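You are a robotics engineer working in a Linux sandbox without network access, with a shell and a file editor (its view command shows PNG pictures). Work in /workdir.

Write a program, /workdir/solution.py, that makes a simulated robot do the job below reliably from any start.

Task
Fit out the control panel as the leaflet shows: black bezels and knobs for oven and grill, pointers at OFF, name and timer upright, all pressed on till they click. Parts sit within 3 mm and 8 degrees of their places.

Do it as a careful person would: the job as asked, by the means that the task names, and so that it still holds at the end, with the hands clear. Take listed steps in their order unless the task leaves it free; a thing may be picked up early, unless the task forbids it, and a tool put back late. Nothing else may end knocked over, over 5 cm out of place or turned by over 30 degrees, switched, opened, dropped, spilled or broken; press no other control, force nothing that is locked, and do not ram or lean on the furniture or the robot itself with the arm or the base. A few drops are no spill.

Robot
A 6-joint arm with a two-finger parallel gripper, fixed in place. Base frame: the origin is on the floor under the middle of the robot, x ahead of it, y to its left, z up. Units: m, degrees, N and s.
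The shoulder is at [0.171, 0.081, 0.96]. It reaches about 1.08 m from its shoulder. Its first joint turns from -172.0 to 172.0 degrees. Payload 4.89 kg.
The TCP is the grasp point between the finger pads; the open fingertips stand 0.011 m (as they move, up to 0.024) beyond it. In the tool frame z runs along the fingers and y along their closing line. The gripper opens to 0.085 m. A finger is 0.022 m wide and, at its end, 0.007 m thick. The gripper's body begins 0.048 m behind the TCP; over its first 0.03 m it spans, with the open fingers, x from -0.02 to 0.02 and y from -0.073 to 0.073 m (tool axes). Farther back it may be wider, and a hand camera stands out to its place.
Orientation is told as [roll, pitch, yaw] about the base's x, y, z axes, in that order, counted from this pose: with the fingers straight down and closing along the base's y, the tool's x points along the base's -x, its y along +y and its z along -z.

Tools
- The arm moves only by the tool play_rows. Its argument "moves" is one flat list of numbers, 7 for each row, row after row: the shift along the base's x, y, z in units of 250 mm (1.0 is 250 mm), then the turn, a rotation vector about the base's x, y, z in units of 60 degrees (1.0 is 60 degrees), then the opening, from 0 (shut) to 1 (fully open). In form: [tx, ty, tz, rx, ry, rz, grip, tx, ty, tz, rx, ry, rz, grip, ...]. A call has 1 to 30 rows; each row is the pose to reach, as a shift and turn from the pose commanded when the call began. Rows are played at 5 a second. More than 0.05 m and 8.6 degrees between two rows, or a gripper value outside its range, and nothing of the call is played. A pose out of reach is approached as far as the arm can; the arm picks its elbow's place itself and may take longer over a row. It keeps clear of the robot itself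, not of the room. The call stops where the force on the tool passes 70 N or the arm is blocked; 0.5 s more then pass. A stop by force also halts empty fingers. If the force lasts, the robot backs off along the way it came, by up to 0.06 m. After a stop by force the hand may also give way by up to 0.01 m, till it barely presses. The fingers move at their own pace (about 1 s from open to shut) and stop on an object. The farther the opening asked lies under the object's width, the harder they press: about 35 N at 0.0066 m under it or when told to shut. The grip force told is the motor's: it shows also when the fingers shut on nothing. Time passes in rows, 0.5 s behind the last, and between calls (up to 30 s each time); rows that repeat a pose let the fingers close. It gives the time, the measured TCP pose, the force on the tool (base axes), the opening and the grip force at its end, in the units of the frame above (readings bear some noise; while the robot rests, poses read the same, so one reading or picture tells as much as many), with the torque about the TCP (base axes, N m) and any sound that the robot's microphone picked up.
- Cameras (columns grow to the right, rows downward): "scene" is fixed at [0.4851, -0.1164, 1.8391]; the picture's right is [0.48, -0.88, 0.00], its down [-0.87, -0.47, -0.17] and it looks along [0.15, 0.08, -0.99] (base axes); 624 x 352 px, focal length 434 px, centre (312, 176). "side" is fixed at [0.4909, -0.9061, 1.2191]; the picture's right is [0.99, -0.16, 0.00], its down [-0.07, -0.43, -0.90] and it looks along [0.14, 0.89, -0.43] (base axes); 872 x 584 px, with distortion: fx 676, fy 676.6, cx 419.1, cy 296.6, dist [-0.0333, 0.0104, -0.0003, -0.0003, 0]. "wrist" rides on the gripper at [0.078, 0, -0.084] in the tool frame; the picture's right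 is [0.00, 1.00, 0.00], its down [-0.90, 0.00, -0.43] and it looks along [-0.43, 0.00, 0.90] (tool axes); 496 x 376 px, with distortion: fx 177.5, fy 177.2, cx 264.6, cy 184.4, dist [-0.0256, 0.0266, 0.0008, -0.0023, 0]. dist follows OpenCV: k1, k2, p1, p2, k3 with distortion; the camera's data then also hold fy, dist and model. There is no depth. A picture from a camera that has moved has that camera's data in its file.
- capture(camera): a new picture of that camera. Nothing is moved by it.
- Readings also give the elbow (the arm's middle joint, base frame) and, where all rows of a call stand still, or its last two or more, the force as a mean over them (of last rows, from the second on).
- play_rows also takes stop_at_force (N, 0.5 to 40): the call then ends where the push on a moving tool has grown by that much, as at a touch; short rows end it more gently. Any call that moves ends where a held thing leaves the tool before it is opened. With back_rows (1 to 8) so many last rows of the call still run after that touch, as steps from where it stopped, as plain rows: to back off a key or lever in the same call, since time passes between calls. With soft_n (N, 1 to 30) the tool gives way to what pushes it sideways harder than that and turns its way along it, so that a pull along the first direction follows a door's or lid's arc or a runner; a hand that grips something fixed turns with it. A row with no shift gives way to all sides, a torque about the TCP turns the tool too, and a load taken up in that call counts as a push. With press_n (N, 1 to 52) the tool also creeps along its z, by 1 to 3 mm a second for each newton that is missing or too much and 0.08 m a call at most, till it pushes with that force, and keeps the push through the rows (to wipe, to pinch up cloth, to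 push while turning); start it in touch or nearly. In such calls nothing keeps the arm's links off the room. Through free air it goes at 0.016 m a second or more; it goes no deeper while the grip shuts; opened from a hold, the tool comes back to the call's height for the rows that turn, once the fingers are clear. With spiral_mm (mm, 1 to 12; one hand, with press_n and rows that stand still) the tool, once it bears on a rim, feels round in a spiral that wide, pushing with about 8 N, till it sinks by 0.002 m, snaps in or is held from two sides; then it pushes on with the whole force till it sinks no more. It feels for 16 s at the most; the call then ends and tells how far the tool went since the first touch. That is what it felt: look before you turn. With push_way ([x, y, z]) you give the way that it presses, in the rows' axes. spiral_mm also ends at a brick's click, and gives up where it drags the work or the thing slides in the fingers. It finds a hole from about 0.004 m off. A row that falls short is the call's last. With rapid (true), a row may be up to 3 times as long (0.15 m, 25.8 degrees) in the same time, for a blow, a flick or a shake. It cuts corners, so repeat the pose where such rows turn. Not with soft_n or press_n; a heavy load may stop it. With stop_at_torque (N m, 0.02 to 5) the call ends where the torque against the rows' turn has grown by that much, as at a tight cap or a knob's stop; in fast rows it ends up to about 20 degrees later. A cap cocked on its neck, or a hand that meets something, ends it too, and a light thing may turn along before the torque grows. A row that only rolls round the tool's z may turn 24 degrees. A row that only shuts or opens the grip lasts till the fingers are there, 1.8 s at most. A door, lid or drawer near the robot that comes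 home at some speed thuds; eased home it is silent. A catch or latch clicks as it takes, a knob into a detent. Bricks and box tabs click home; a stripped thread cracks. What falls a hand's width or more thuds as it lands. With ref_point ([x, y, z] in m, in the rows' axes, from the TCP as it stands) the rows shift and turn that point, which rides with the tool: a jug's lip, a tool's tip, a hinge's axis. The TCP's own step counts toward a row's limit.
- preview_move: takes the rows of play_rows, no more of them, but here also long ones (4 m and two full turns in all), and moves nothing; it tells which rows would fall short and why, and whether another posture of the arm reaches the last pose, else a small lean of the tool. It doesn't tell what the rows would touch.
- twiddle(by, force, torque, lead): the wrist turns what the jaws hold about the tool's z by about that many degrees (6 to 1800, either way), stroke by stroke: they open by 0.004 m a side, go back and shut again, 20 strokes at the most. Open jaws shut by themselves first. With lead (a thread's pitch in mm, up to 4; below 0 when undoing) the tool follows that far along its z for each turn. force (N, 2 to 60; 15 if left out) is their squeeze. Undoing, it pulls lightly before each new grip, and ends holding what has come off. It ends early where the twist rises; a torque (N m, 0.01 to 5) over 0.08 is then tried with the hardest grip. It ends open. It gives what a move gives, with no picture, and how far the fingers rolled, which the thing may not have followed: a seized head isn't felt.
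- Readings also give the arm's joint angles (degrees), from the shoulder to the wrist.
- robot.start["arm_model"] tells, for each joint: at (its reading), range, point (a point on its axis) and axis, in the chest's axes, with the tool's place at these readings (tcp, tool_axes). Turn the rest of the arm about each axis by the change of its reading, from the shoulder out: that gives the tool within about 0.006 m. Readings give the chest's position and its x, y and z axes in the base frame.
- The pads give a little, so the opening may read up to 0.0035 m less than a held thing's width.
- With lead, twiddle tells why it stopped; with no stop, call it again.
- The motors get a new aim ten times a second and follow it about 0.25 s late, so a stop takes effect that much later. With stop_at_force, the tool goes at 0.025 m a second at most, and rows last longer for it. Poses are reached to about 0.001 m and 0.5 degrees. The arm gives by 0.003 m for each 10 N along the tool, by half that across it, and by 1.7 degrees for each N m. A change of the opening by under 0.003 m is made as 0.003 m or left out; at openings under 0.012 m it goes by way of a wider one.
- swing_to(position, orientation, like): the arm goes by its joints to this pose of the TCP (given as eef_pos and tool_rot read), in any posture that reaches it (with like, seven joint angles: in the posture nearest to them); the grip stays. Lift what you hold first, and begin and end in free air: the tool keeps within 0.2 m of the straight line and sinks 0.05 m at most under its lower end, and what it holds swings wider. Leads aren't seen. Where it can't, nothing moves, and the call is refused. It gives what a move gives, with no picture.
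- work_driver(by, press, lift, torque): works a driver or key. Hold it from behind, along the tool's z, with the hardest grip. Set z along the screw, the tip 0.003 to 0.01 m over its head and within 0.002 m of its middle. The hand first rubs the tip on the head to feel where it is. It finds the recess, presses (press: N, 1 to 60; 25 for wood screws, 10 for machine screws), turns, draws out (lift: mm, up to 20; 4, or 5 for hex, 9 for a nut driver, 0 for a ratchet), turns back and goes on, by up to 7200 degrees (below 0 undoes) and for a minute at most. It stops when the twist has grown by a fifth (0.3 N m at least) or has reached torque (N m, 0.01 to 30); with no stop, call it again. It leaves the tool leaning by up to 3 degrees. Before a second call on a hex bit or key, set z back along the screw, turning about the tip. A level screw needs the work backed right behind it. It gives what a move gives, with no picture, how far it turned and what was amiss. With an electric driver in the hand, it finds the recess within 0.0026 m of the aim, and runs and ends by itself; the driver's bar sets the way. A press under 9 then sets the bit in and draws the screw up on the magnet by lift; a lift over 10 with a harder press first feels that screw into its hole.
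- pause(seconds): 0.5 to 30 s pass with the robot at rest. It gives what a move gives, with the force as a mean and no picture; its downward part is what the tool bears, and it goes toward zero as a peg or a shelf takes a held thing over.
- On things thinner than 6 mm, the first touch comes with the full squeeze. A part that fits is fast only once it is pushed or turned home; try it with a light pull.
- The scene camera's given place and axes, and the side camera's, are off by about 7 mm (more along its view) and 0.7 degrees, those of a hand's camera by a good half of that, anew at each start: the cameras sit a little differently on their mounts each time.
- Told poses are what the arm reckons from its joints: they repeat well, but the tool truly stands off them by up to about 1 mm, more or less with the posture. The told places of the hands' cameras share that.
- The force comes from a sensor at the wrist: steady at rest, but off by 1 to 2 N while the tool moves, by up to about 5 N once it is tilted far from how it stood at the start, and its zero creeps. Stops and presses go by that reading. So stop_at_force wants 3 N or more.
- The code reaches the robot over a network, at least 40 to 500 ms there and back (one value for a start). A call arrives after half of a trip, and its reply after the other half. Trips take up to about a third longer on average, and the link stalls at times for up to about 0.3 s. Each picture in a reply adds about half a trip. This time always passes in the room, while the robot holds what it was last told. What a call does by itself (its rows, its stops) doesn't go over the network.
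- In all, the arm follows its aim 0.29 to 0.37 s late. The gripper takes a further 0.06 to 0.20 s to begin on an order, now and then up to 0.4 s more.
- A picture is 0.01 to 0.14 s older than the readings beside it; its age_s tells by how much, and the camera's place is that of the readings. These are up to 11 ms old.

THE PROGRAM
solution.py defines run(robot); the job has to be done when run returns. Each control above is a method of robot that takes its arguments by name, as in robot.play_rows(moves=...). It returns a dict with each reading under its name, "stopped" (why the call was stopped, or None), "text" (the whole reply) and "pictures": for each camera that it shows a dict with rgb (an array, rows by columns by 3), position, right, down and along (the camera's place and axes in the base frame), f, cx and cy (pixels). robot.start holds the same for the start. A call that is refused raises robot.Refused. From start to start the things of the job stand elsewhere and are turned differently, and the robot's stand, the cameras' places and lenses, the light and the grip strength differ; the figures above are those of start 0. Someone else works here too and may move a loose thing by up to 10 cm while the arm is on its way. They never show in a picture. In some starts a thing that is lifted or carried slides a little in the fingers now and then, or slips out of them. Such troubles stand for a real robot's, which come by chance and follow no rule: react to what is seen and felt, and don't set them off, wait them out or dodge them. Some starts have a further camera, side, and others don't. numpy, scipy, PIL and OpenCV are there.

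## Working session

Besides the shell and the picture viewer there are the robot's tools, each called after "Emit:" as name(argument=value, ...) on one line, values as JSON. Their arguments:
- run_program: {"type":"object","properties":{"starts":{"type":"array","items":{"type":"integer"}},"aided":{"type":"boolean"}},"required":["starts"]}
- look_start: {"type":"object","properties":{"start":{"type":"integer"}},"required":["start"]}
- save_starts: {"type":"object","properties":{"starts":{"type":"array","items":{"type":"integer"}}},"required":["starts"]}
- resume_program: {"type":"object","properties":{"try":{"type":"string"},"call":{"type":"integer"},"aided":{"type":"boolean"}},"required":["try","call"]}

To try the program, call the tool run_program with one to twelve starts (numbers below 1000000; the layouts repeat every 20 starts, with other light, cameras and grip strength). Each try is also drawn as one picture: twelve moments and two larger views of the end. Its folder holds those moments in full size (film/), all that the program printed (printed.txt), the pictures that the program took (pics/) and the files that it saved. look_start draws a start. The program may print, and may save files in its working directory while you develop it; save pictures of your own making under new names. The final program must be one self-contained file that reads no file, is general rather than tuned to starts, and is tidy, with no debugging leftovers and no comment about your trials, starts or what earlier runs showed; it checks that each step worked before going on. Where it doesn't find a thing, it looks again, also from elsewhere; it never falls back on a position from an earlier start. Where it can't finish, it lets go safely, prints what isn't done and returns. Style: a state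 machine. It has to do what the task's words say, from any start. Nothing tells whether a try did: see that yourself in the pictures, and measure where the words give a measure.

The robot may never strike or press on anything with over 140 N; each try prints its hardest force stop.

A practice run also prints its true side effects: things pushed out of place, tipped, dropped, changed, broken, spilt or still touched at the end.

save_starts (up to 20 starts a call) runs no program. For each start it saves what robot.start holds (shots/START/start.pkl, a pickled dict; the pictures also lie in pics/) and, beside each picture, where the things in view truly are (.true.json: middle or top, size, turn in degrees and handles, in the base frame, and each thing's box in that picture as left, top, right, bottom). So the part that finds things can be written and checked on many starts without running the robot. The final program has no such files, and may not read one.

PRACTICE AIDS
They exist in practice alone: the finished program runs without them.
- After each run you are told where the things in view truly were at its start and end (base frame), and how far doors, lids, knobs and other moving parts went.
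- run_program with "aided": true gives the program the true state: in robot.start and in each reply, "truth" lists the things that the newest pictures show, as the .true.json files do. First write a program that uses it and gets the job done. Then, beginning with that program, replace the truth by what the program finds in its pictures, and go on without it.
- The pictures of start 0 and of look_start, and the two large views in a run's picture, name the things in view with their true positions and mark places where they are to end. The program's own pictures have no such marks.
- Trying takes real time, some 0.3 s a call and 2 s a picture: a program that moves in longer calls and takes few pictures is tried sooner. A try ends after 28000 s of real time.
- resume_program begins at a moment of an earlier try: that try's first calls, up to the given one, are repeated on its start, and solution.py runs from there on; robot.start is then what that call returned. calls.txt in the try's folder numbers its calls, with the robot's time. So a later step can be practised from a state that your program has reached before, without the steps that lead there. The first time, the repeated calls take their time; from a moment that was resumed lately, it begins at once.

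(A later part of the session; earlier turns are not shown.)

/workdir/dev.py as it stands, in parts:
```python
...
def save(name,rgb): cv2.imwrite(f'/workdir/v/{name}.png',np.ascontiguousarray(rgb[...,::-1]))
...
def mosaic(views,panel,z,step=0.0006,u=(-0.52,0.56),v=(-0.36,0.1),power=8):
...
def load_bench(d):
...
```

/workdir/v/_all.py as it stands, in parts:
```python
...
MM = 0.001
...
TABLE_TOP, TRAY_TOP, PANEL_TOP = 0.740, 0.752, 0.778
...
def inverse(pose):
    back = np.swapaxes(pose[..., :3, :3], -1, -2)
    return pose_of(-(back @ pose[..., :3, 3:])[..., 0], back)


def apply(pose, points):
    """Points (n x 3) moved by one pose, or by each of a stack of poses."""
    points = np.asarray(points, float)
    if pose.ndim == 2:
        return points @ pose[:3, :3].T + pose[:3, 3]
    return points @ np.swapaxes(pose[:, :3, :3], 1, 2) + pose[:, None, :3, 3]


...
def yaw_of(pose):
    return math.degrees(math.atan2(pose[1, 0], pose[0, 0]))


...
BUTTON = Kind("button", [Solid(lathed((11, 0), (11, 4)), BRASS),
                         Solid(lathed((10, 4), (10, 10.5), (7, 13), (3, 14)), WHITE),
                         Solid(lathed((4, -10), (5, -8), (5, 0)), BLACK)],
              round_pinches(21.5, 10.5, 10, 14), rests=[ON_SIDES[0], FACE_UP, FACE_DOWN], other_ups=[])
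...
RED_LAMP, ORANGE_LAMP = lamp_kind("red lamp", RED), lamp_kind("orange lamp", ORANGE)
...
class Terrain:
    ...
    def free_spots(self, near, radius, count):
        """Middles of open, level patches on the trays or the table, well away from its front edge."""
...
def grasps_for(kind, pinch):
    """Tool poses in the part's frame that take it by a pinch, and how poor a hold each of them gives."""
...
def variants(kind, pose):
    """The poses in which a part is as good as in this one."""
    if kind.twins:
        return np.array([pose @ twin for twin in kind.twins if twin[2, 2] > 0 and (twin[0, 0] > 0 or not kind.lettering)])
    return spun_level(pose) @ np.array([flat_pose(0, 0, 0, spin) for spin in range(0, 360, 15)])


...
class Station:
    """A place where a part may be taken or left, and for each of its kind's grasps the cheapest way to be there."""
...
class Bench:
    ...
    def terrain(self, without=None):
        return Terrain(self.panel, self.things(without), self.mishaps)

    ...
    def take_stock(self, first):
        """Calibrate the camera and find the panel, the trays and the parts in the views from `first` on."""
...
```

```bash
cd /workdir; cat > lg.sh <<'EOF'
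# lg.sh run from to : log between sim times
awk -v a=$2 -v b=$3 '/^[0-9]+s cpu/{t=$1+0} t>=a&&t<=b' runs/$1/log.txt | sed -E "s/stopped in row ([0-9]+): the force on the tool changed.*/TOUCH/; s/; the commanded.*//; s/ mm along the panel//; s/'stop_at_force': /f/; s/\| ft_torque.*//" | grep -v '^    time_s' | cut -c1-${W:-190}
EOF
bash lg.sh 010_start52 60 240 | grep -v found;  bash lg.sh 010_start49 60 130
```

```text
82s cpu40 CHOOSE 
82s cpu43 LOOK button at 105 rss367
    call 13  err (-0.01 0.25 0.02) 0.10 F (-0.20 -0.60 -0.70) w 33.1 
    call 5  err (-0.34 -0.55 -0.58) 0.10 F (-0.70 -0.80 -1.6) w 33.1 
    call 4  err (-0.23 1.4 0.17) 0.20 F (-0.50 -0.60 -1.1) w 33.1 
    still orange lamp 0.55 0.37 0.63
    still button 0.64 0.53 2.4
    still black bezel 0.78 0.67 0.17
    part button (772.3 165.8 766.1) tilt 0.00 yaw 64.9 0.64 0.53 True True d001_look_button.png
123s cpu49 GRASP button at 105 pinch0 cost1.1 lean0>0 open34 rise0.0
    call 1  err (0.19 -0.18 0.07) 0.28 F (0.10 -0.70 -0.70) w 33.1 
    call 9 {f7} err (-0.01 -0.08 -0.63) 0.21 F (-0.50 -0.90 -1.1) w 33.1 
    call 1  err (0.00 0.00 0.40) 0.70 F (-0.30 -0.50 -0.70) w 20.9 
135s cpu49 LIFT button at 105
    call 5 {f12} err (-0.40 0.00 0.50) 0.00 F (-0.20 -0.40 -0.90) w 20.9 
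137s cpu49 CARRY button at 105
    call 11  err (-0.02 -0.58 -0.20) 0.35 F (-0.30 -0.20 -0.40) w 20.9 
    hand button -0.17 0.32 d002_hand_button.png
140s cpu49 INSERT button at 105
    call 11 {f5} err (-0.02 0.02 7.6) 0.31 F (-0.40 0.10 -0.60) w 20.9 TOUCH
    call 6 {'press_n': 10, 'spiral_mm': 4} err (-1.1 0.00 -5.5) 1.1 F (0.70 -1.2 0.30) w 20.9 stopped in row 6: it sank and bears again, or is held from two sides
    inserted (-1.1 0.02 2.1)
    call 1  err (0.00 0.00 0.00) 0.10 F (-0.20 -0.80 -0.70) w 33.5 
    call 1  err (0.08 0.50 -0.50) 0.10 F (-0.70 -0.40 -0.40) w 33.5 
152s cpu49 PRESS button at 105
    call 3  err (-0.04 -0.27 0.58) 0.26 F (-0.40 -0.70 -0.90) w 0.00 
    call 8 {f4} err (-0.34 -0.47 4.9) 0.31 F (-0.70 -0.50 0.10) w 0.00 TOUCH
    call 6 {'press_n': 30} err (0.20 0.10 -1.3) 0.22 F (-7.8 2.4 29.9) w 0.00  heard: snap
    pressed 30 (-0.14 -0.37 -0.42) 1
    call 2  err (-0.20 0.10 -17.8) 0.22 F (0.20 0.40 -1.0) w 0.00 
160s cpu49 CHOOSE button at 105
160s cpu50 LOOK timer at 105 rss367
    call 7  err (-0.62 -0.31 0.98) 0.33 F (-0.50 0.10 -0.90) w 42.5 
    call 6  err (0.95 0.47 -0.43) 0.00 F (0.00 -0.30 -1.1) w 42.5 
    call 4  err (-0.42 -0.39 0.21) 0.33 F (-0.30 -0.50 -0.70) w 42.5 
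    still timer 0.55 0.59 2.3
    part timer (787.8 -283.1 763.0) tilt 0.00 yaw 140.5 0.62 0.58 True True d003_look_timer.png TRUE d (0.22 -0.85 -0.00) tool (-0.71 -0.51 0.00) tilt 0 yaw 140.0 exp yaw 140.5
168s cpu57 GRASP timer at 105 pinch0 cost1.0 lean0>0 open42 rise0.0
    call 1  err (0.22 0.25 0.11) 0.44 F (0.10 -0.80 -0.90) w 42.5 
    call 9 {f7} err (-0.28 0.15 0.21) 0.33 F (-0.70 -0.70 -0.70) w 42.5 
    call 1  err (-0.10 -0.30 -0.20) 0.41 F (-0.20 0.00 -0.90) w 29.9 
181s cpu57 LIFT timer at 105
    call 5 {f12} err (0.10 -0.10 0.10) 0.10 F (-0.50 -0.20 -1.6) w 29.9 
183s cpu58 CARRY timer at 105
    call 19  err (-0.12 0.69 -0.40) 0.45 F (-0.60 -0.90 -1.6) w 29.9 
    hand timer 0.15 0.25 d004_hand_timer.png TRUE d (0.24 0.34 -3.6) tool (-0.34 -0.24 3.6) tilt 1 yaw -91.0 exp yaw -91.2
188s cpu58 INSERT timer at 105
    call 12 {f5} err (0.38 -0.81 4.2) 0.42 F (-0.20 -0.50 -0.10) w 29.9 TOUCH
    call 6 {'press_n': 10, 'spiral_mm': 4} err (0.50 0.30 -0.10) 1.9 F (-5.0 4.2 6.7) w 29.9 
    call 6 {'press_n': 10, 'spiral_mm': 8} err (-4.8 0.30 4.1) 6.8 F (0.00 -0.60 -0.10) w 0.00 stopped in row 6: the held thing left the tool
    inserted (-3.9 -0.21 8.2)
221s cpu58 SEARCH timer at 105
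    call 16  err (-0.10 -0.35 0.07) 0.31 F (-1.2 0.90 -0.60) w 85.3 
    call 4  err (0.09 0.05 -0.14) 0.45 F (-1.0 0.70 -0.30) w 85.3 
    call 8  err (0.70 0.10 0.00) 0.54 F (0.40 -0.70 -0.40) w 85.3 
    call 4  err (-0.60 -0.60 -0.20) 0.20 F (0.10 -0.50 -0.50) w 85.3 
    call 4  err (-0.60 0.20 -0.30) 0.42 F (-0.50 -0.80 -0.80) w 85.3 
235s cpu63 CHOOSE timer at 105
235s cpu63 SURVEY timer at 105
    call 13  err (0.33 0.58 0.20) 0.36 F (-0.50 -0.60 0.00) w 85.3 
    call 4  err (-0.14 -0.54 0.20) 0.35 F (-0.40 -0.20 -0.90) w 85.3 
    call 4  err (-0.12 -0.36 -0.50) 0.32 F (-1.0 -0.70 -0.90) w 85.3 
    call 4  err (0.04 0.34 0.08) 0.18 F (-0.70 -0.20 0.30) w 85.3 
    call 5  err (0.20 -0.25 0.34) 0.18 F (-1.2 0.40 -0.70) w 85.3 
    call 10  err (-0.09 0.26 -0.50) 0.12 F (-0.70 -0.70 -0.20) w 85.3 
    call 4  err (0.45 0.34 0.10) 0.10 F (-0.70 -0.70 -1.3) w 85.3 
    call 4  err (-0.90 -0.78 0.40) 0.12 F (-0.70 -1.1 -0.60) w 85.3 
    call 4  err (0.55 0.71 0.10) 0.12 F (-0.80 -0.10 -0.60) w 85.3 
    call 4  err (0.30 0.19 -0.20) 0.20 F (-1.0 -0.20 -1.0) w 85.3 
    call 4  err (0.15 -0.13 0.70) 0.20 F (-0.30 -1.0 -1.1) w 85.3 
    call 4  err (-0.30 0.06 -0.20) 0.45 F (-0.60 -1.1 -0.50) w 85.3 
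    call 4  err (0.04 -0.36 -0.60) 0.28 F (-0.30 -0.50 -0.90) w 85.3 
    call 4  err (-0.11 0.72 -0.20) 0.20 F (-0.10 -0.30 -1.5) w 85.3 
    call 4  err (0.24 -0.39 -0.10) 0.14 F (-0.20 -0.90 -0.40) w 85.3 
    call 24  err (-0.10 -0.35 0.70) 0.39 F (-0.90 -0.70 -0.80) w 85.3 
    call 4  err (0.15 0.16 -0.40) 0.52 F (-0.20 -0.70 -0.40) w 85.3 
    call 4  err (-0.30 -0.12 0.50) 0.25 F (-0.40 -0.40 -1.5) w 85.3 
    call 4  err (-0.04 0.10 0.20) 0.25 F (-0.50 -0.20 -0.70) w 85.3 
    call 4  err (0.11 -0.09 -0.60) 0.29 F (-0.80 0.10 -0.40) w 85.3 
    call 4  err (0.06 -0.07 0.00) 0.29 F (-0.50 -0.70 -1.1) w 85.3 
    call 4  err (-0.09 0.35 -0.20) 0.55 F (0.00 -0.30 -0.80) w 85.3 
    call 4  err (-0.04 0.06 -0.30) 0.20 F (-0.60 -1.1 -0.80) w 85.3 
    call 4  err (-0.49 -0.62 0.40) 0.43 F (-0.10 -0.10 -0.40) w 85.3 
    call 4  err (0.57 0.06 0.21) 0.34 F (-1.5 0.00 -1.0) w 85.3 
    call 8  err (-0.15 0.49 0.16) 0.40 F (-1.0 -0.60 -1.4) w 85.3 
    call 5  err (-0.15 -0.06 -0.60) 0.19 F (-0.50 -0.90 -0.30) w 85.3 
    call 5  err (0.19 -0.11 0.50) 0.41 F (0.00 -0.40 -0.20) w 85.3 
    call 4  err (0.02 0.24 0.41) 0.32 F (-0.20 0.00 -0.50) w 85.3 
    call 4  err (0.29 0.12 -0.96) 0.42 F (-0.70 -0.90 -0.40) w 85.3 
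80s cpu46 CHOOSE 
    found red lamp (673.7 30.3 765.3) 0.00 0.65 0.54 True True
    found orange lamp (724.5 16.6 747.9) 90.0 0.40 0.32 True True
    found brass knob (597.1 -176.1 766.0) 0.00 0.81 0.50 True True
    found brass knob (699.1 -254.5 766.0) 0.00 0.80 0.52 True True
    found brass knob (674.9 -176.6 766.1) 0.00 0.83 0.55 True True
    found timer frame (674.0 -412.2 757.5) 0.00 0.82 0.71 True True
    found timer (674.4 -332.1 763.0) 0.00 0.65 0.60 True True
    found brass knob (575.2 -422.5 766.0) 0.00 0.75 0.50 True True
    found button (738.5 85.1 752.0) 180.0 0.49 0.54 True True
    found brass bezel (704.0 294.8 756.5) 0.00 0.85 0.59 True True
    found brass knob (599.2 -354.9 766.0) 0.00 0.83 0.55 True True
    found black knob (596.7 -259.8 766.1) 0.00 0.74 0.55 True True
    found black knob (596.8 -512.4 766.1) 0.00 0.77 0.51 True True
    found name plate (673.8 -504.5 763.0) 0.00 0.57 0.67 True True
    found brass bezel (592.7 197.0 756.5) 0.00 0.87 0.76 True True
    found black bezel (690.7 193.8 756.5) 0.00 0.77 0.63 True True
    found black bezel (594.3 113.1 756.5) 0.00 0.80 0.69 True True
    found brass bezel (554.1 293.3 756.3) 0.00 0.58 0.72 True True
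    found brass bezel (595.8 29.3 756.5) 0.00 0.87 0.74 True True
    found brass bezel (630.3 -52.2 756.5) 0.00 0.86 0.71 True True
80s cpu55 SEARCH button at 105
    call 13  err (0.19 0.80 0.20) 0.22 F (-0.60 0.10 -0.30) w 85.1 
    call 4  err (-0.11 0.50 -0.40) 0.33 F (0.10 0.00 -0.30) w 85.1 
    call 4  err (0.19 -0.10 0.00) 0.20 F (-0.30 0.30 -0.30) w 85.1 
    call 5  err (-0.21 -0.40 0.60) 0.10 F (-0.40 -0.30 -0.50) w 85.1 
    call 4  err (0.09 0.20 -0.80) 0.10 F (-0.10 0.20 -0.50) w 85.1 
    call 4  err (0.09 -0.00 0.20) 0.40 F (-0.70 0.60 -0.30) w 85.1 
    still red lamp 0.72 0.62 2.7
    still orange lamp 0.54 0.35 1.9
    still button 0.41 0.50 1.2
    still black bezel 0.74 0.69 0.38
    still black bezel 0.54 0.73 0.92
126s cpu60 CHOOSE button at 105
126s cpu67 SEARCH button at 105
    call 5  err (0.09 0.10 0.40) 0.22 F (-0.80 0.10 -0.20) w 85.1 
    call 4  err (0.19 -0.20 -0.30) 0.20 F (0.00 0.00 -0.40) w 85.1 
    call 4  err (-0.41 0.50 -0.10) 0.36 F (-0.50 0.00 0.10) w 85.1 
    call 5  err (0.19 -0.10 0.40) 0.32 F (0.10 0.00 -0.20) w 85.1 
    call 4  err (-0.41 -0.20 -0.20) 0.32 F (-0.30 0.00 -0.20) w 85.1 
    call 4  err (-0.01 -0.50 -0.20) 0.22 F (-0.20 -0.10 0.30) w 85.1 
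    still red lamp 0.67 0.60 2.4
    still orange lamp 0.55 0.35 2.0
    still button 0.47 0.49 0.89
    still black bezel 0.76 0.69 0.39
    still black bezel 0.56 0.72 1.0
```

```bash
cd /workdir; for s in 40 42 45 49 52 58; do echo == $s; grep -E '^    hand .*TRUE' runs/010_start$s/log.txt | sed -E 's/    hand //; s/_hand_[a-z_]*.png TRUE//; s/ d \([^)]*\)//' | awk '{gsub(/[()]/,""); for(i=1;i<=NF;i++) if($i=="tool"){m=sqrt($(i+1)^2+$(i+2)^2+$(i+3)^2); t=$(i+5)} if(m>1.6||t>2) print; else n++} END{print n" small"}'; done
```

```text
== 40
brass bezel 0.43 0.26 d022 tool 0.92 0.48 3.3 tilt 4 yaw -88.0 exp yaw 76.4
brass bezel 0.77 0.27 d023 tool 0.42 -0.36 2.8 tilt 2 yaw -105.0 exp yaw 60.1
brass knob -0.00 0.31 d050 tool -1.4 -0.68 3.3 tilt 0 yaw -89.0 exp yaw -88.5
brass knob 0.73 0.39 d051 tool -1.2 -0.71 2.9 tilt 1 yaw -90.0 exp yaw -89.7
17 small
== 42
15 small
== 45
black bezel 0.59 0.50 d016 tool -1.1 0.14 1.4 tilt 0 yaw -120.0 exp yaw 58.0
black knob 0.00 0.40 d036 tool -1.9 -0.32 0.71 tilt 0 yaw -92.0 exp yaw -92.2
brass knob 0.02 0.37 d042 tool -1.7 0.08 -0.35 tilt 0 yaw -92.0 exp yaw -92.0
13 small
== 49
timer 0.21 0.41 d002 tool -0.77 -0.00 1.7 tilt 0 yaw -90.0 exp yaw -90.6
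14 small
== 52
timer 0.15 0.25 d004 tool -0.34 -0.24 3.6 tilt 1 yaw -91.0 exp yaw -91.2
black knob 0.22 0.29 d036 tool -0.06 -0.77 0.54 tilt 4 yaw -90.0 exp yaw -91.2
brass knob 0.09 0.45 d047 tool -1.5 -0.43 -0.62 tilt 1 yaw -91.0 exp yaw -90.8
12 small
== 58
timer 0.47 0.58 d004 tool 0.11 0.36 -0.58 tilt 180 yaw -150.0 exp yaw 30.0
timer 0.57 0.61 d006 tool -0.16 0.15 0.34 tilt 90 yaw -5.0 exp yaw 3.7
brass knob -0.03 0.18 d042 tool 0.87 0.13 3.8 tilt 1 yaw -91.0 exp yaw -90.8
brass knob 0.76 0.35 d043 tool 0.43 -0.25 2.7 tilt 1 yaw -120.0 exp yaw -119.9
brass knob 0.02 0.35 d051 tool -1.8 -0.04 0.21 tilt 0 yaw -91.0 exp yaw -90.8
brass knob -0.04 0.23 d053 tool -0.16 0.64 5.3 tilt 1 yaw -91.0 exp yaw -91.2
brass knob 0.71 0.28 d054 tool 0.81 0.08 5.2 tilt 0 yaw -90.0 exp yaw -90.3
15 small
```

```bash
cd /workdir; export OMP_NUM_THREADS=1 OPENBLAS_NUM_THREADS=1; cat > t23.py <<'EOF'
from dev import *
b=load_bench('runs/010_start49'); V=b.views; b.views=V[:30]; b.take_stock(0); b.views=V
pickle.dump([(q.kind.name,q.pose) for q in b.loose],open('v/l49.pkl','wb'))
print(b.panel[:3,3],yaw_of(b.panel),[(p[:3,3],yaw_of(p)) for _,p in b.trays])
for q in b.loose:
    if q.kind in (BUTTON,ORANGE_LAMP):
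        t=b.terrain(q); st=Station(t,q.kind,variants(q.kind,q.pose)); n=np.cumsum([0]+[len(grasps_for(q.kind,p)[1]) for p in q.kind.pinches])
        print(q.kind.name,apply(inverse(b.panel),q.middle)/MM,[(int(np.isfinite(st.costs[a:c]).sum()),round(float(st.costs[a:c].min()),1)) for a,c in zip(n,n[1:])], t.free_spots(q.middle,q.kind.radius,2))
save('a',mosaic(V[:42],b.panel,TABLE_TOP+0.008,0.0003,(-0.33,0.0),(-0.2,-0.03)))
EOF
python3 t23.py
```

```text
[ 0.81348404 -0.10245105  0.778     ] -90.48684776890892 [(array([0.63361623, 0.11340927, 0.752     ]), -88.98684776890892), (array([ 0.63536773, -0.34457268,  0.752     ]), -89.98684776890893)]
orange lamp [-118.33196484  -90.02777049  -30.06844188] [(0, inf), (0, inf), (0, inf), (0, inf), (0, inf), (0, inf), (0, inf)] [array([0.64542168, 0.24398948, 0.75199902]), array([ 0.64741939, -0.22704449,  0.75199902])]
button [-186.91737987  -76.57579933  -25.99999921] [(6, 1.5), (10, 1.6), (0, inf), (0, inf), (0, inf), (0, inf), (0, inf)] [array([0.64544719, 0.24698938, 0.75199902]), array([ 0.64741939, -0.22704449,  0.75199902])]
```

View /workdir/v/a.png

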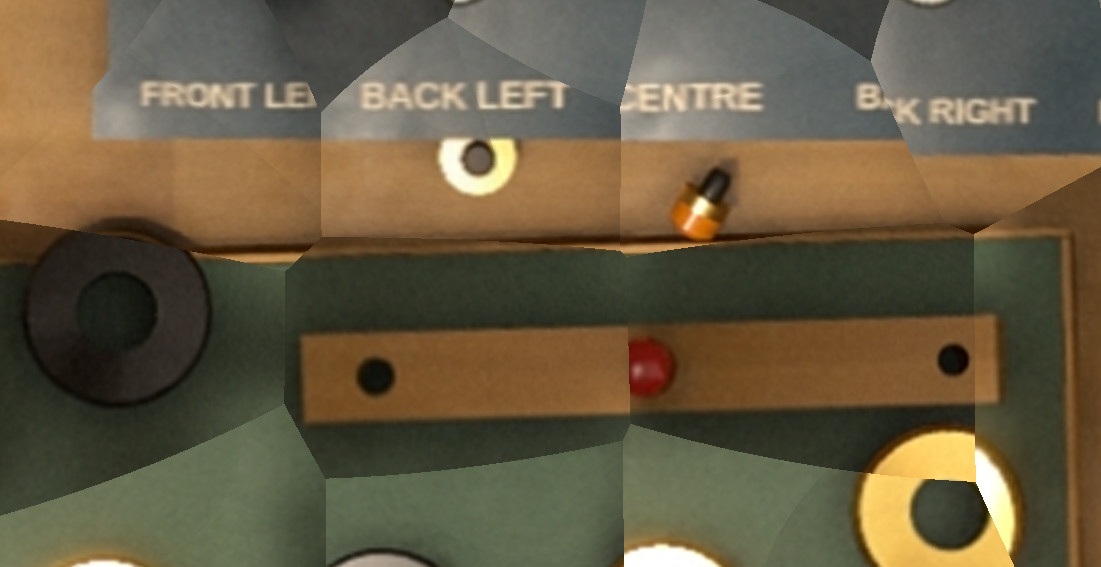

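```bash
cd /workdir && ls && wc -l src/* && cat build.sh && cat src/80_job.py
```

```text
all8.sh
base.py
build.sh
cal12.pkl
cal4.pkl
calib0.py
calib1.py
dev.py
dev_hooks.py
dev_survey.py
gmm.py
hand0.py
lg.sh
mock.py
pics
runs
shots
solution.py
src
src_v1
start0
t1.py
t10.py
t11.py
t12.py
t13.py
t14.py
t15.py
t16.py
t17.py
t2.py
t20.py
t21.py
t22.py
t23.py
t3.py
t4.py
t5.py
t6.py
t7.py
t8.py
t9.py
v
vis_common.py
   77 src/00_head.py
  128 src/10_arm.py
   85 src/20_view.py
   97 src/30_panel.py
  137 src/40_shapes.py
  119 src/42_parts.py
   72 src/45_fixtures.py
   65 src/47_colours.py
  147 src/50_closeup.py
  191 src/55_search.py
  244 src/60_grasps.py
  121 src/70_bench.py
  325 src/80_job.py
 1808 total
cd /workdir
if [ "$1" = final ]; then cat src/[0-9]*.py | grep -v '# DEV$' > solution.py; else cat src/[0-9]*.py dev_hooks.py > solution.py; fi
python3 -c "import ast;ast.parse(open('/workdir/solution.py').read())"; wc -l solution.py


# ---------------------------------------------------------------- the state machine

LOOKOUTS = [(0.60, -0.05, 1.05), (0.62, 0.22, 1.05), (0.62, -0.30, 1.05)]
# Rows of camera places in the panel's frame: first x, last x, pictures, y, height over the floor, yaw of the hand.
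SURVEY_ROWS = [(-0.31, 0.21, 5, -0.03, 0.94, 0), (0.45, -0.48, 10, -0.27, 0.94, 0),
               (-0.40, 0.53, 10, -0.14, 0.94, 180), (0.31, -0.21, 5, -0.01, 0.98, 180)]
INSPECTION_ROW = (-0.29, 0.29, 7, -0.06, 0.96, 0)
MOST_TRIES, MOST_SURVEYS = 16, 6
HOVER, LIFT_CLEAR, HEADROOM, OVER_LOOSE_PARTS = 0.03, 0.024, 0.012, TRAY_TOP + 0.03
GIVE_PER_NEWTON = 0.5 * MM
NO_LOAD = np.zeros((0, 3))


class State(Enum):
    (FIND_PANEL, SURVEY, CHOOSE, SEARCH, LOOK, GRASP, LIFT, CARRY, GIVE_BACK, SET_DOWN, INSERT, PRESS, INSPECT,
     LEAVE, DONE) = range(15)


class Job:
    """Each state is a method that does one step, checks it and returns the next state."""

    def __init__(self, robot):
        self.robot, self.arm, self.bench = robot, Arm(robot), Bench()
        self.state, self.surveys = State.FIND_PANEL, 0
        self.seat = self.part = self.plan = self.terrain = self.lost_at = None

    def run(self):
        while self.state is not State.DONE:
            dev_state(self)  # DEV
            try:
                self.state = getattr(self, self.state.name.lower())()
            except self.robot.Refused as refusal:
                print("The robot refused a move:", refusal)
                self.state = State.DONE if self.state is State.LEAVE else State.LEAVE

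    # ------------------------------------------------------------ moves and pictures

    def picture(self, keep=True):
        reply = self.robot.capture(camera="wrist")
        view = View(reply["pictures"]["wrist"], self.arm.tool, self.arm.opening, self.bench.mount)
        view.truth = reply.get("truth")  # DEV
        if keep:
            self.bench.views.append(view)
        return view

    def shortfall(self, poses, load):
        """How much higher each pose has to be for the hand and its load to pass safely."""
        openings = (self.arm.opening, self.arm.opening if len(load) else self.arm.grip)
        narrow, wide = sorted(round(opening, 3) for opening in openings)
        poses, points = np.array(poses), np.vstack([*hand_probes(wide, narrow)[1:], load])
        room = self.terrain.room(poses, points, [3])[0]
        return HEADROOM - np.minimum(room, apply(poses, points)[..., 2].min(1) - OVER_LOOSE_PARTS)

    def travel(self, goal, load=NO_LOAD):
        """Go to a pose, or as low over it as is safe, and no higher on the way than it takes; False if stopped."""
        start, goal = self.arm.tool, shifted(goal, max(0, self.shortfall([goal], load)[0]) * UP)
        path = np.array([start] + straight_path(start, goal, 0.01))
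        short = self.shortfall(path, load)
        height = (path[:, 2, 3] + short)[short > 0].max(initial=0)
        over_start, over_goal = (shifted(pose, max(0, height - pose[2, 3]) * UP) for pose in (start, goal))
        return self.arm.move(over_start, over_goal, goal)

    def picture_from(self, camera, yaw):
        """Take a picture with the camera at, or safely over, this place."""
        tool = leaning_pose(camera, CAMERA_IN_TOOL, yaw)
        if tool is not None:
            self.travel(tool)
            self.picture()

    def picture_row(self, row, offset=(0, 0)):
        first_x, last_x, count, y, height, yaw = row
        self.arm.grip = FULL_OPENING
        for x in np.linspace(first_x, last_x, count):
            place = apply(self.bench.panel, (x + offset[0], y + offset[1], height - PANEL_TOP))
            self.picture_from(place, yaw + yaw_of(self.bench.panel))

    def let_go(self, opening):
        self.arm.move_fingers(opening)
        self.arm.move(shifted(self.arm.tool, HOVER * backing(self.arm.tool)))

    def put_down_here(self):
        self.arm.feel_to(shifted(self.arm.tool, (TABLE_TOP - self.arm.tool[2, 3]) * UP), 4)
        self.let_go(min(self.arm.opening + 0.012, FULL_OPENING))

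    def hover(self):
        """Open the fingers for the planned grasp and bring them over it."""
        self.arm.grip = self.plan.start.opening
        return self.travel(shifted(self.plan.tool, (HOVER + 0.01) * backing(self.plan.tool)))

    # ------------------------------------------------------------ helpers for decisions

    @property
    def gripping(self):
        return self.arm.grip == 0 and self.arm.opening > 3 * MM

    @property
    def held_as_planned(self):
        pinch = self.plan.pinch
        return self.gripping and (pinch.rough or -5 * MM < self.arm.opening - pinch.width * MM < 3 * MM)

    def planned(self, part, aside=False):
        """Plan the next move of a part: toward the seat in hand, or only out of the way."""
        seat = self.seat if part.kind is self.seat.kind else self.bench.seat_for(part.kind)
        direct = not aside and seat is self.seat and part.legible and part.failures % 2 == 0
        self.part, self.plan = part, plan_move(self.bench.terrain(part), part, self.bench.seat_pose(seat), direct)
        return self.plan is not None

    def lose(self, place):
        """The part isn't where it should be: look for it round a place."""
        self.lost_at = place
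        return State.SEARCH

    # ------------------------------------------------------------ states: finding things

    def find_panel(self):
        views = [View(self.robot.start["pictures"]["scene"])]
        for lookout in LOOKOUTS:
            self.arm.move(pose_of(lookout, TOOL_DOWN))
            views.append(self.picture(keep=False))
            self.bench.panel = find_panel(views)
            if self.bench.panel is not None:
                return State.SURVEY
        return State.LEAVE

    def survey(self):
        """Picture the panel and both trays, from other places each time."""
        bench, first = self.bench, len(self.bench.views)
        if self.surveys == MOST_SURVEYS:
            return State.CHOOSE if bench.trays else State.LEAVE
        self.terrain = bench.terrain()
        for row in SURVEY_ROWS:
            self.picture_row(row, [(0, 0), (0.05, 0.03), (-0.05, -0.03)][self.surveys % 3])
        self.surveys += 1
        return State.CHOOSE if bench.take_stock(first) else State.SURVEY

    def choose(self):
        """Take the next seat in the leaflet's order, and a part for it, or one that is in that part's way."""
        bench = self.bench
        self.terrain = bench.terrain()
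        self.seat = next((seat for seat in bench.seats
                          if not seat.filled and seat.tries < MOST_TRIES and bench.ready(seat)), None)
        step = self.seat.step if self.seat else math.inf
        if any(seat.filled and not seat.inspected and seat.step < step for seat in bench.seats):
            return State.INSPECT
        if self.seat is None:
            return State.LEAVE
        self.seat.tries += 1
        if self.seat.in_doubt:
            return State.PRESS
        parts = sorted((part for part in bench.loose if part.kind is self.seat.kind),
                       key=lambda part: (part.failures, round(-part.middle[2], 2), -part.edges))
        if not parts:
            self.seat.tries += MOST_TRIES // 4
            return State.SURVEY
        distances = {other: np.linalg.norm(other.middle - parts[0].middle) - other.kind.radius
                     for other in bench.loose if other not in parts and other.kind in bench.wanted}
        neighbours = sorted((other for other in distances if distances[other] < 0.06), key=distances.get)
        if any(self.planned(part) for part in parts + neighbours):
            return State.LOOK
        return self.lose(parts[0].middle)

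    def search(self):
        """Picture the surroundings of the place where a part went missing."""
        first, self.terrain, self.arm.grip = len(self.bench.views), self.bench.terrain(), FULL_OPENING
        for x, y in ((0.02, -0.09), (0.02, 0.0), (0.02, 0.09), (-0.12, 0.09), (-0.12, 0.0), (-0.12, -0.09)):
            self.picture_from(np.array([*(self.lost_at[:2] + (x, y)), 0.95]), 0)
        self.bench.review(first, self.lost_at, 0.15)
        return State.CHOOSE

    def look(self):
        """Picture the part from near by, last from just over it, and plan the grasp on that."""
        bench, kind, spot, first = self.bench, self.part.kind, self.part.middle, len(self.bench.views)
        aside = unit(self.plan.tool[:3, 1] * (1, 1, 0))
        self.arm.grip = self.plan.start.opening
        for side in (-1, 1):
            self.picture_from(spot + 0.07 * side * aside + 0.13 * UP, math.degrees(math.atan2(-aside[0], aside[1])))
        self.hover()
        self.picture()
        bench.review(first, spot, 0.08)
        near = [part for part in bench.loose if part.kind is kind and np.linalg.norm(part.middle - spot) < 0.02]
        part = bench.examine(near[0]) if near else None
        if not part or part.kind is not kind:
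            return self.lose(spot)
        dev_part(self, part)  # DEV
        self.terrain = bench.terrain()
        return State.GRASP if self.planned(part) else State.CHOOSE

    # ------------------------------------------------------------ states: moving a part

    def grasp(self):
        arm, plan = self.arm, self.plan
        if self.hover():
            arm.feel_to(plan.tool, 7)
        if gap(arm.tool, plan.tool)[0] < 2.5 * MM:
            arm.move_fingers(0)
            if self.held_as_planned:
                closing = arm.tool[:3, 1]
                centred = shifted(arm.tool, closing * (closing @ (plan.tool - arm.tool)[:3, 3]))
                plan.grasp = inverse(plan.start.pose) @ centred
                return State.LIFT
        return self.leave_it()

    def leave_it(self):
        """Let go of a part that can't be taken this way, and remember that."""
        self.part.failures += 1
        self.bench.mishaps.append(self.plan.tool)
        self.let_go(self.plan.start.opening)
        return State.CHOOSE

    def lift(self):
        """Draw the part out from under the panel's edge and raise it.  One that is fast in its seat stays there."""
        arm, bench, part = self.arm, self.bench, self.part
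        local = apply(inverse(bench.panel) @ part.pose, part.kind.corners)
        under = (local[:, 1] + PANEL_SIZE[1] / 2).max() + 2 * MM
        if under > 0 and local[:, 2].max() < -8 * MM and np.abs(local[:, 0]).min() < PANEL_SIZE[0] / 2:
            arm.feel_to(shifted(arm.tool, MM * UP - under * bench.panel[:3, 1]), 15)
        if not arm.feel_to(shifted(arm.tool, LIFT_CLEAR * UP), 12) and self.gripping:
            if part.kind is self.seat.kind and differ(part.kind, part.pose, bench.seat_pose(self.seat)) < 3 * MM:
                self.seat.filled = True
                bench.loose.remove(part)
            return self.leave_it()
        bench.loose.remove(part)
        self.terrain = bench.terrain()
        return State.CARRY

    def carry(self):
        """Bring the part over its goal."""
        arm, plan = self.arm, self.plan
        load = apply(inverse(plan.grasp), self.part.kind.edge_points[0])
        arrived = self.gripping and self.travel(shifted(plan.goal.pose @ plan.grasp, 0.015 * UP), load)
        if not self.gripping:
            return self.lose(arm.tool[:3, 3])
        dev_hand(self)  # DEV
        if plan.goal.seated:
            return State.INSERT if arrived and self.held_as_planned else State.GIVE_BACK
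        if arrived:
            return State.SET_DOWN
        self.put_down_here()
        return self.lose(arm.tool[:3, 3])

    def give_back(self):
        """Head for a rest with a part that doesn't go into its seat as it is held."""
        self.bench.mishaps.append(self.plan.goal.pose @ self.plan.grasp)
        self.arm.feel_to(shifted(self.arm.tool, LIFT_CLEAR * UP), 25)
        self.plan.goal = plan_rest(self.terrain, self.part.kind, self.plan, self.arm.tool[:3, 3])
        return State.CARRY

    def set_down(self):
        plan = self.plan
        self.arm.feel_to(shifted(plan.goal.pose @ plan.grasp, -2 * MM * UP), 4, 3 * MM)
        self.let_go(plan.goal.opening)
        self.bench.loose.append(Part(self.part.kind, plan.goal.pose, first_view=len(self.bench.views)))
        return State.CHOOSE

    def insert(self):
        """Lower the part into its seat, feeling round for it if it lands on the rim."""
        arm, plan, seat = self.arm, self.plan, self.seat
        goal, clicks = plan.goal.pose @ plan.grasp, arm.clicks
        rise = plan.goal.pose[2, 3] - self.bench.seat_pose(seat)[2, 3]
        low_enough = goal[2, 3] + 2 * MM + max(0, 2 * MM * seat.kind.clicks - rise)
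        arm.feel_to(goal, 5, 2.5 * MM)
        for spiral in (4, 8):
            if arm.tool[2, 3] > low_enough and self.gripping and arm.clicks == clicks:
                arm.push_down(10, spiral_mm=spiral)
        dev_note("inserted", (arm.tool[:3, 3] - goal[:3, 3]) / MM)  # DEV
        seat.clicked = arm.clicks > clicks
        if not self.gripping:
            return self.lose(arm.tool[:3, 3])
        if arm.tool[2, 3] > low_enough and not seat.clicked:
            return State.GIVE_BACK
        self.let_go(plan.goal.opening)
        return State.PRESS

    def press(self):
        """Feel that the part is in its seat, and press it home with the fingertips."""
        arm, seat, clicks = self.arm, self.seat, self.arm.clicks
        pose, force, seat.in_doubt = self.bench.seat_pose(seat), 0, False
        home, arm.grip = plan_press(self.terrain, seat.kind, pose)
        felt = self.travel(shifted(home, 0.014 * UP)) and not arm.feel_to(shifted(home, -4 * MM * UP), 4, 2.5 * MM)
        in_seat = felt and arm.tool[2, 3] < home[2, 3] + 7 * MM
        while in_seat and not seat.filled and force < 45:
            force = max(30, force + 15)
            arm.push_down(force)
            seat.clicked |= arm.clicks > clicks
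            dev_note("pressed", force, (arm.tool[:3, 3] - home[:3, 3]) / MM, arm.clicks - clicks)  # DEV
            seat.filled = (seat.clicked or not seat.kind.clicks) and abs(arm.tool[2, 3] - home[2, 3]) < 2.5 * MM
        standing = Part(seat.kind, shifted(pose, max(0, arm.tool[2, 3] - home[2, 3]) * UP), first_view=len(self.bench.views))
        arm.move(shifted(arm.tool, (HOVER + GIVE_PER_NEWTON * force) * UP))
        if seat.filled:
            return State.CHOOSE
        seat.inspected = False
        if in_seat and self.planned(standing, aside=True):
            self.bench.loose.append(standing)
            self.terrain = self.bench.terrain()
            return State.GRASP
        return self.lose(pose[:3, 3])

    # ------------------------------------------------------------ states: checking and ending

    def inspect(self):
        """See that the parts fitted since the last inspection sit in their places."""
        bench, first = self.bench, len(self.bench.views)
        self.picture_row(INSPECTION_ROW)
        for seat in bench.seats:
            if seat.filled and not seat.inspected:
                bench.inspect(seat, bench.views[first:])
        return State.CHOOSE

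    def leave(self):
        """Put down whatever is in the hand and take the hand clear of the table."""
        if self.gripping:
            self.put_down_here()
        if self.terrain:
            self.travel(pose_of(LOOKOUTS[0], TOOL_DOWN))
        return State.DONE


def run(robot):
    job = Job(robot)
    job.run()
    for seat in job.bench.seats:
        if not seat.filled:
            print("Not done:", seat)
```

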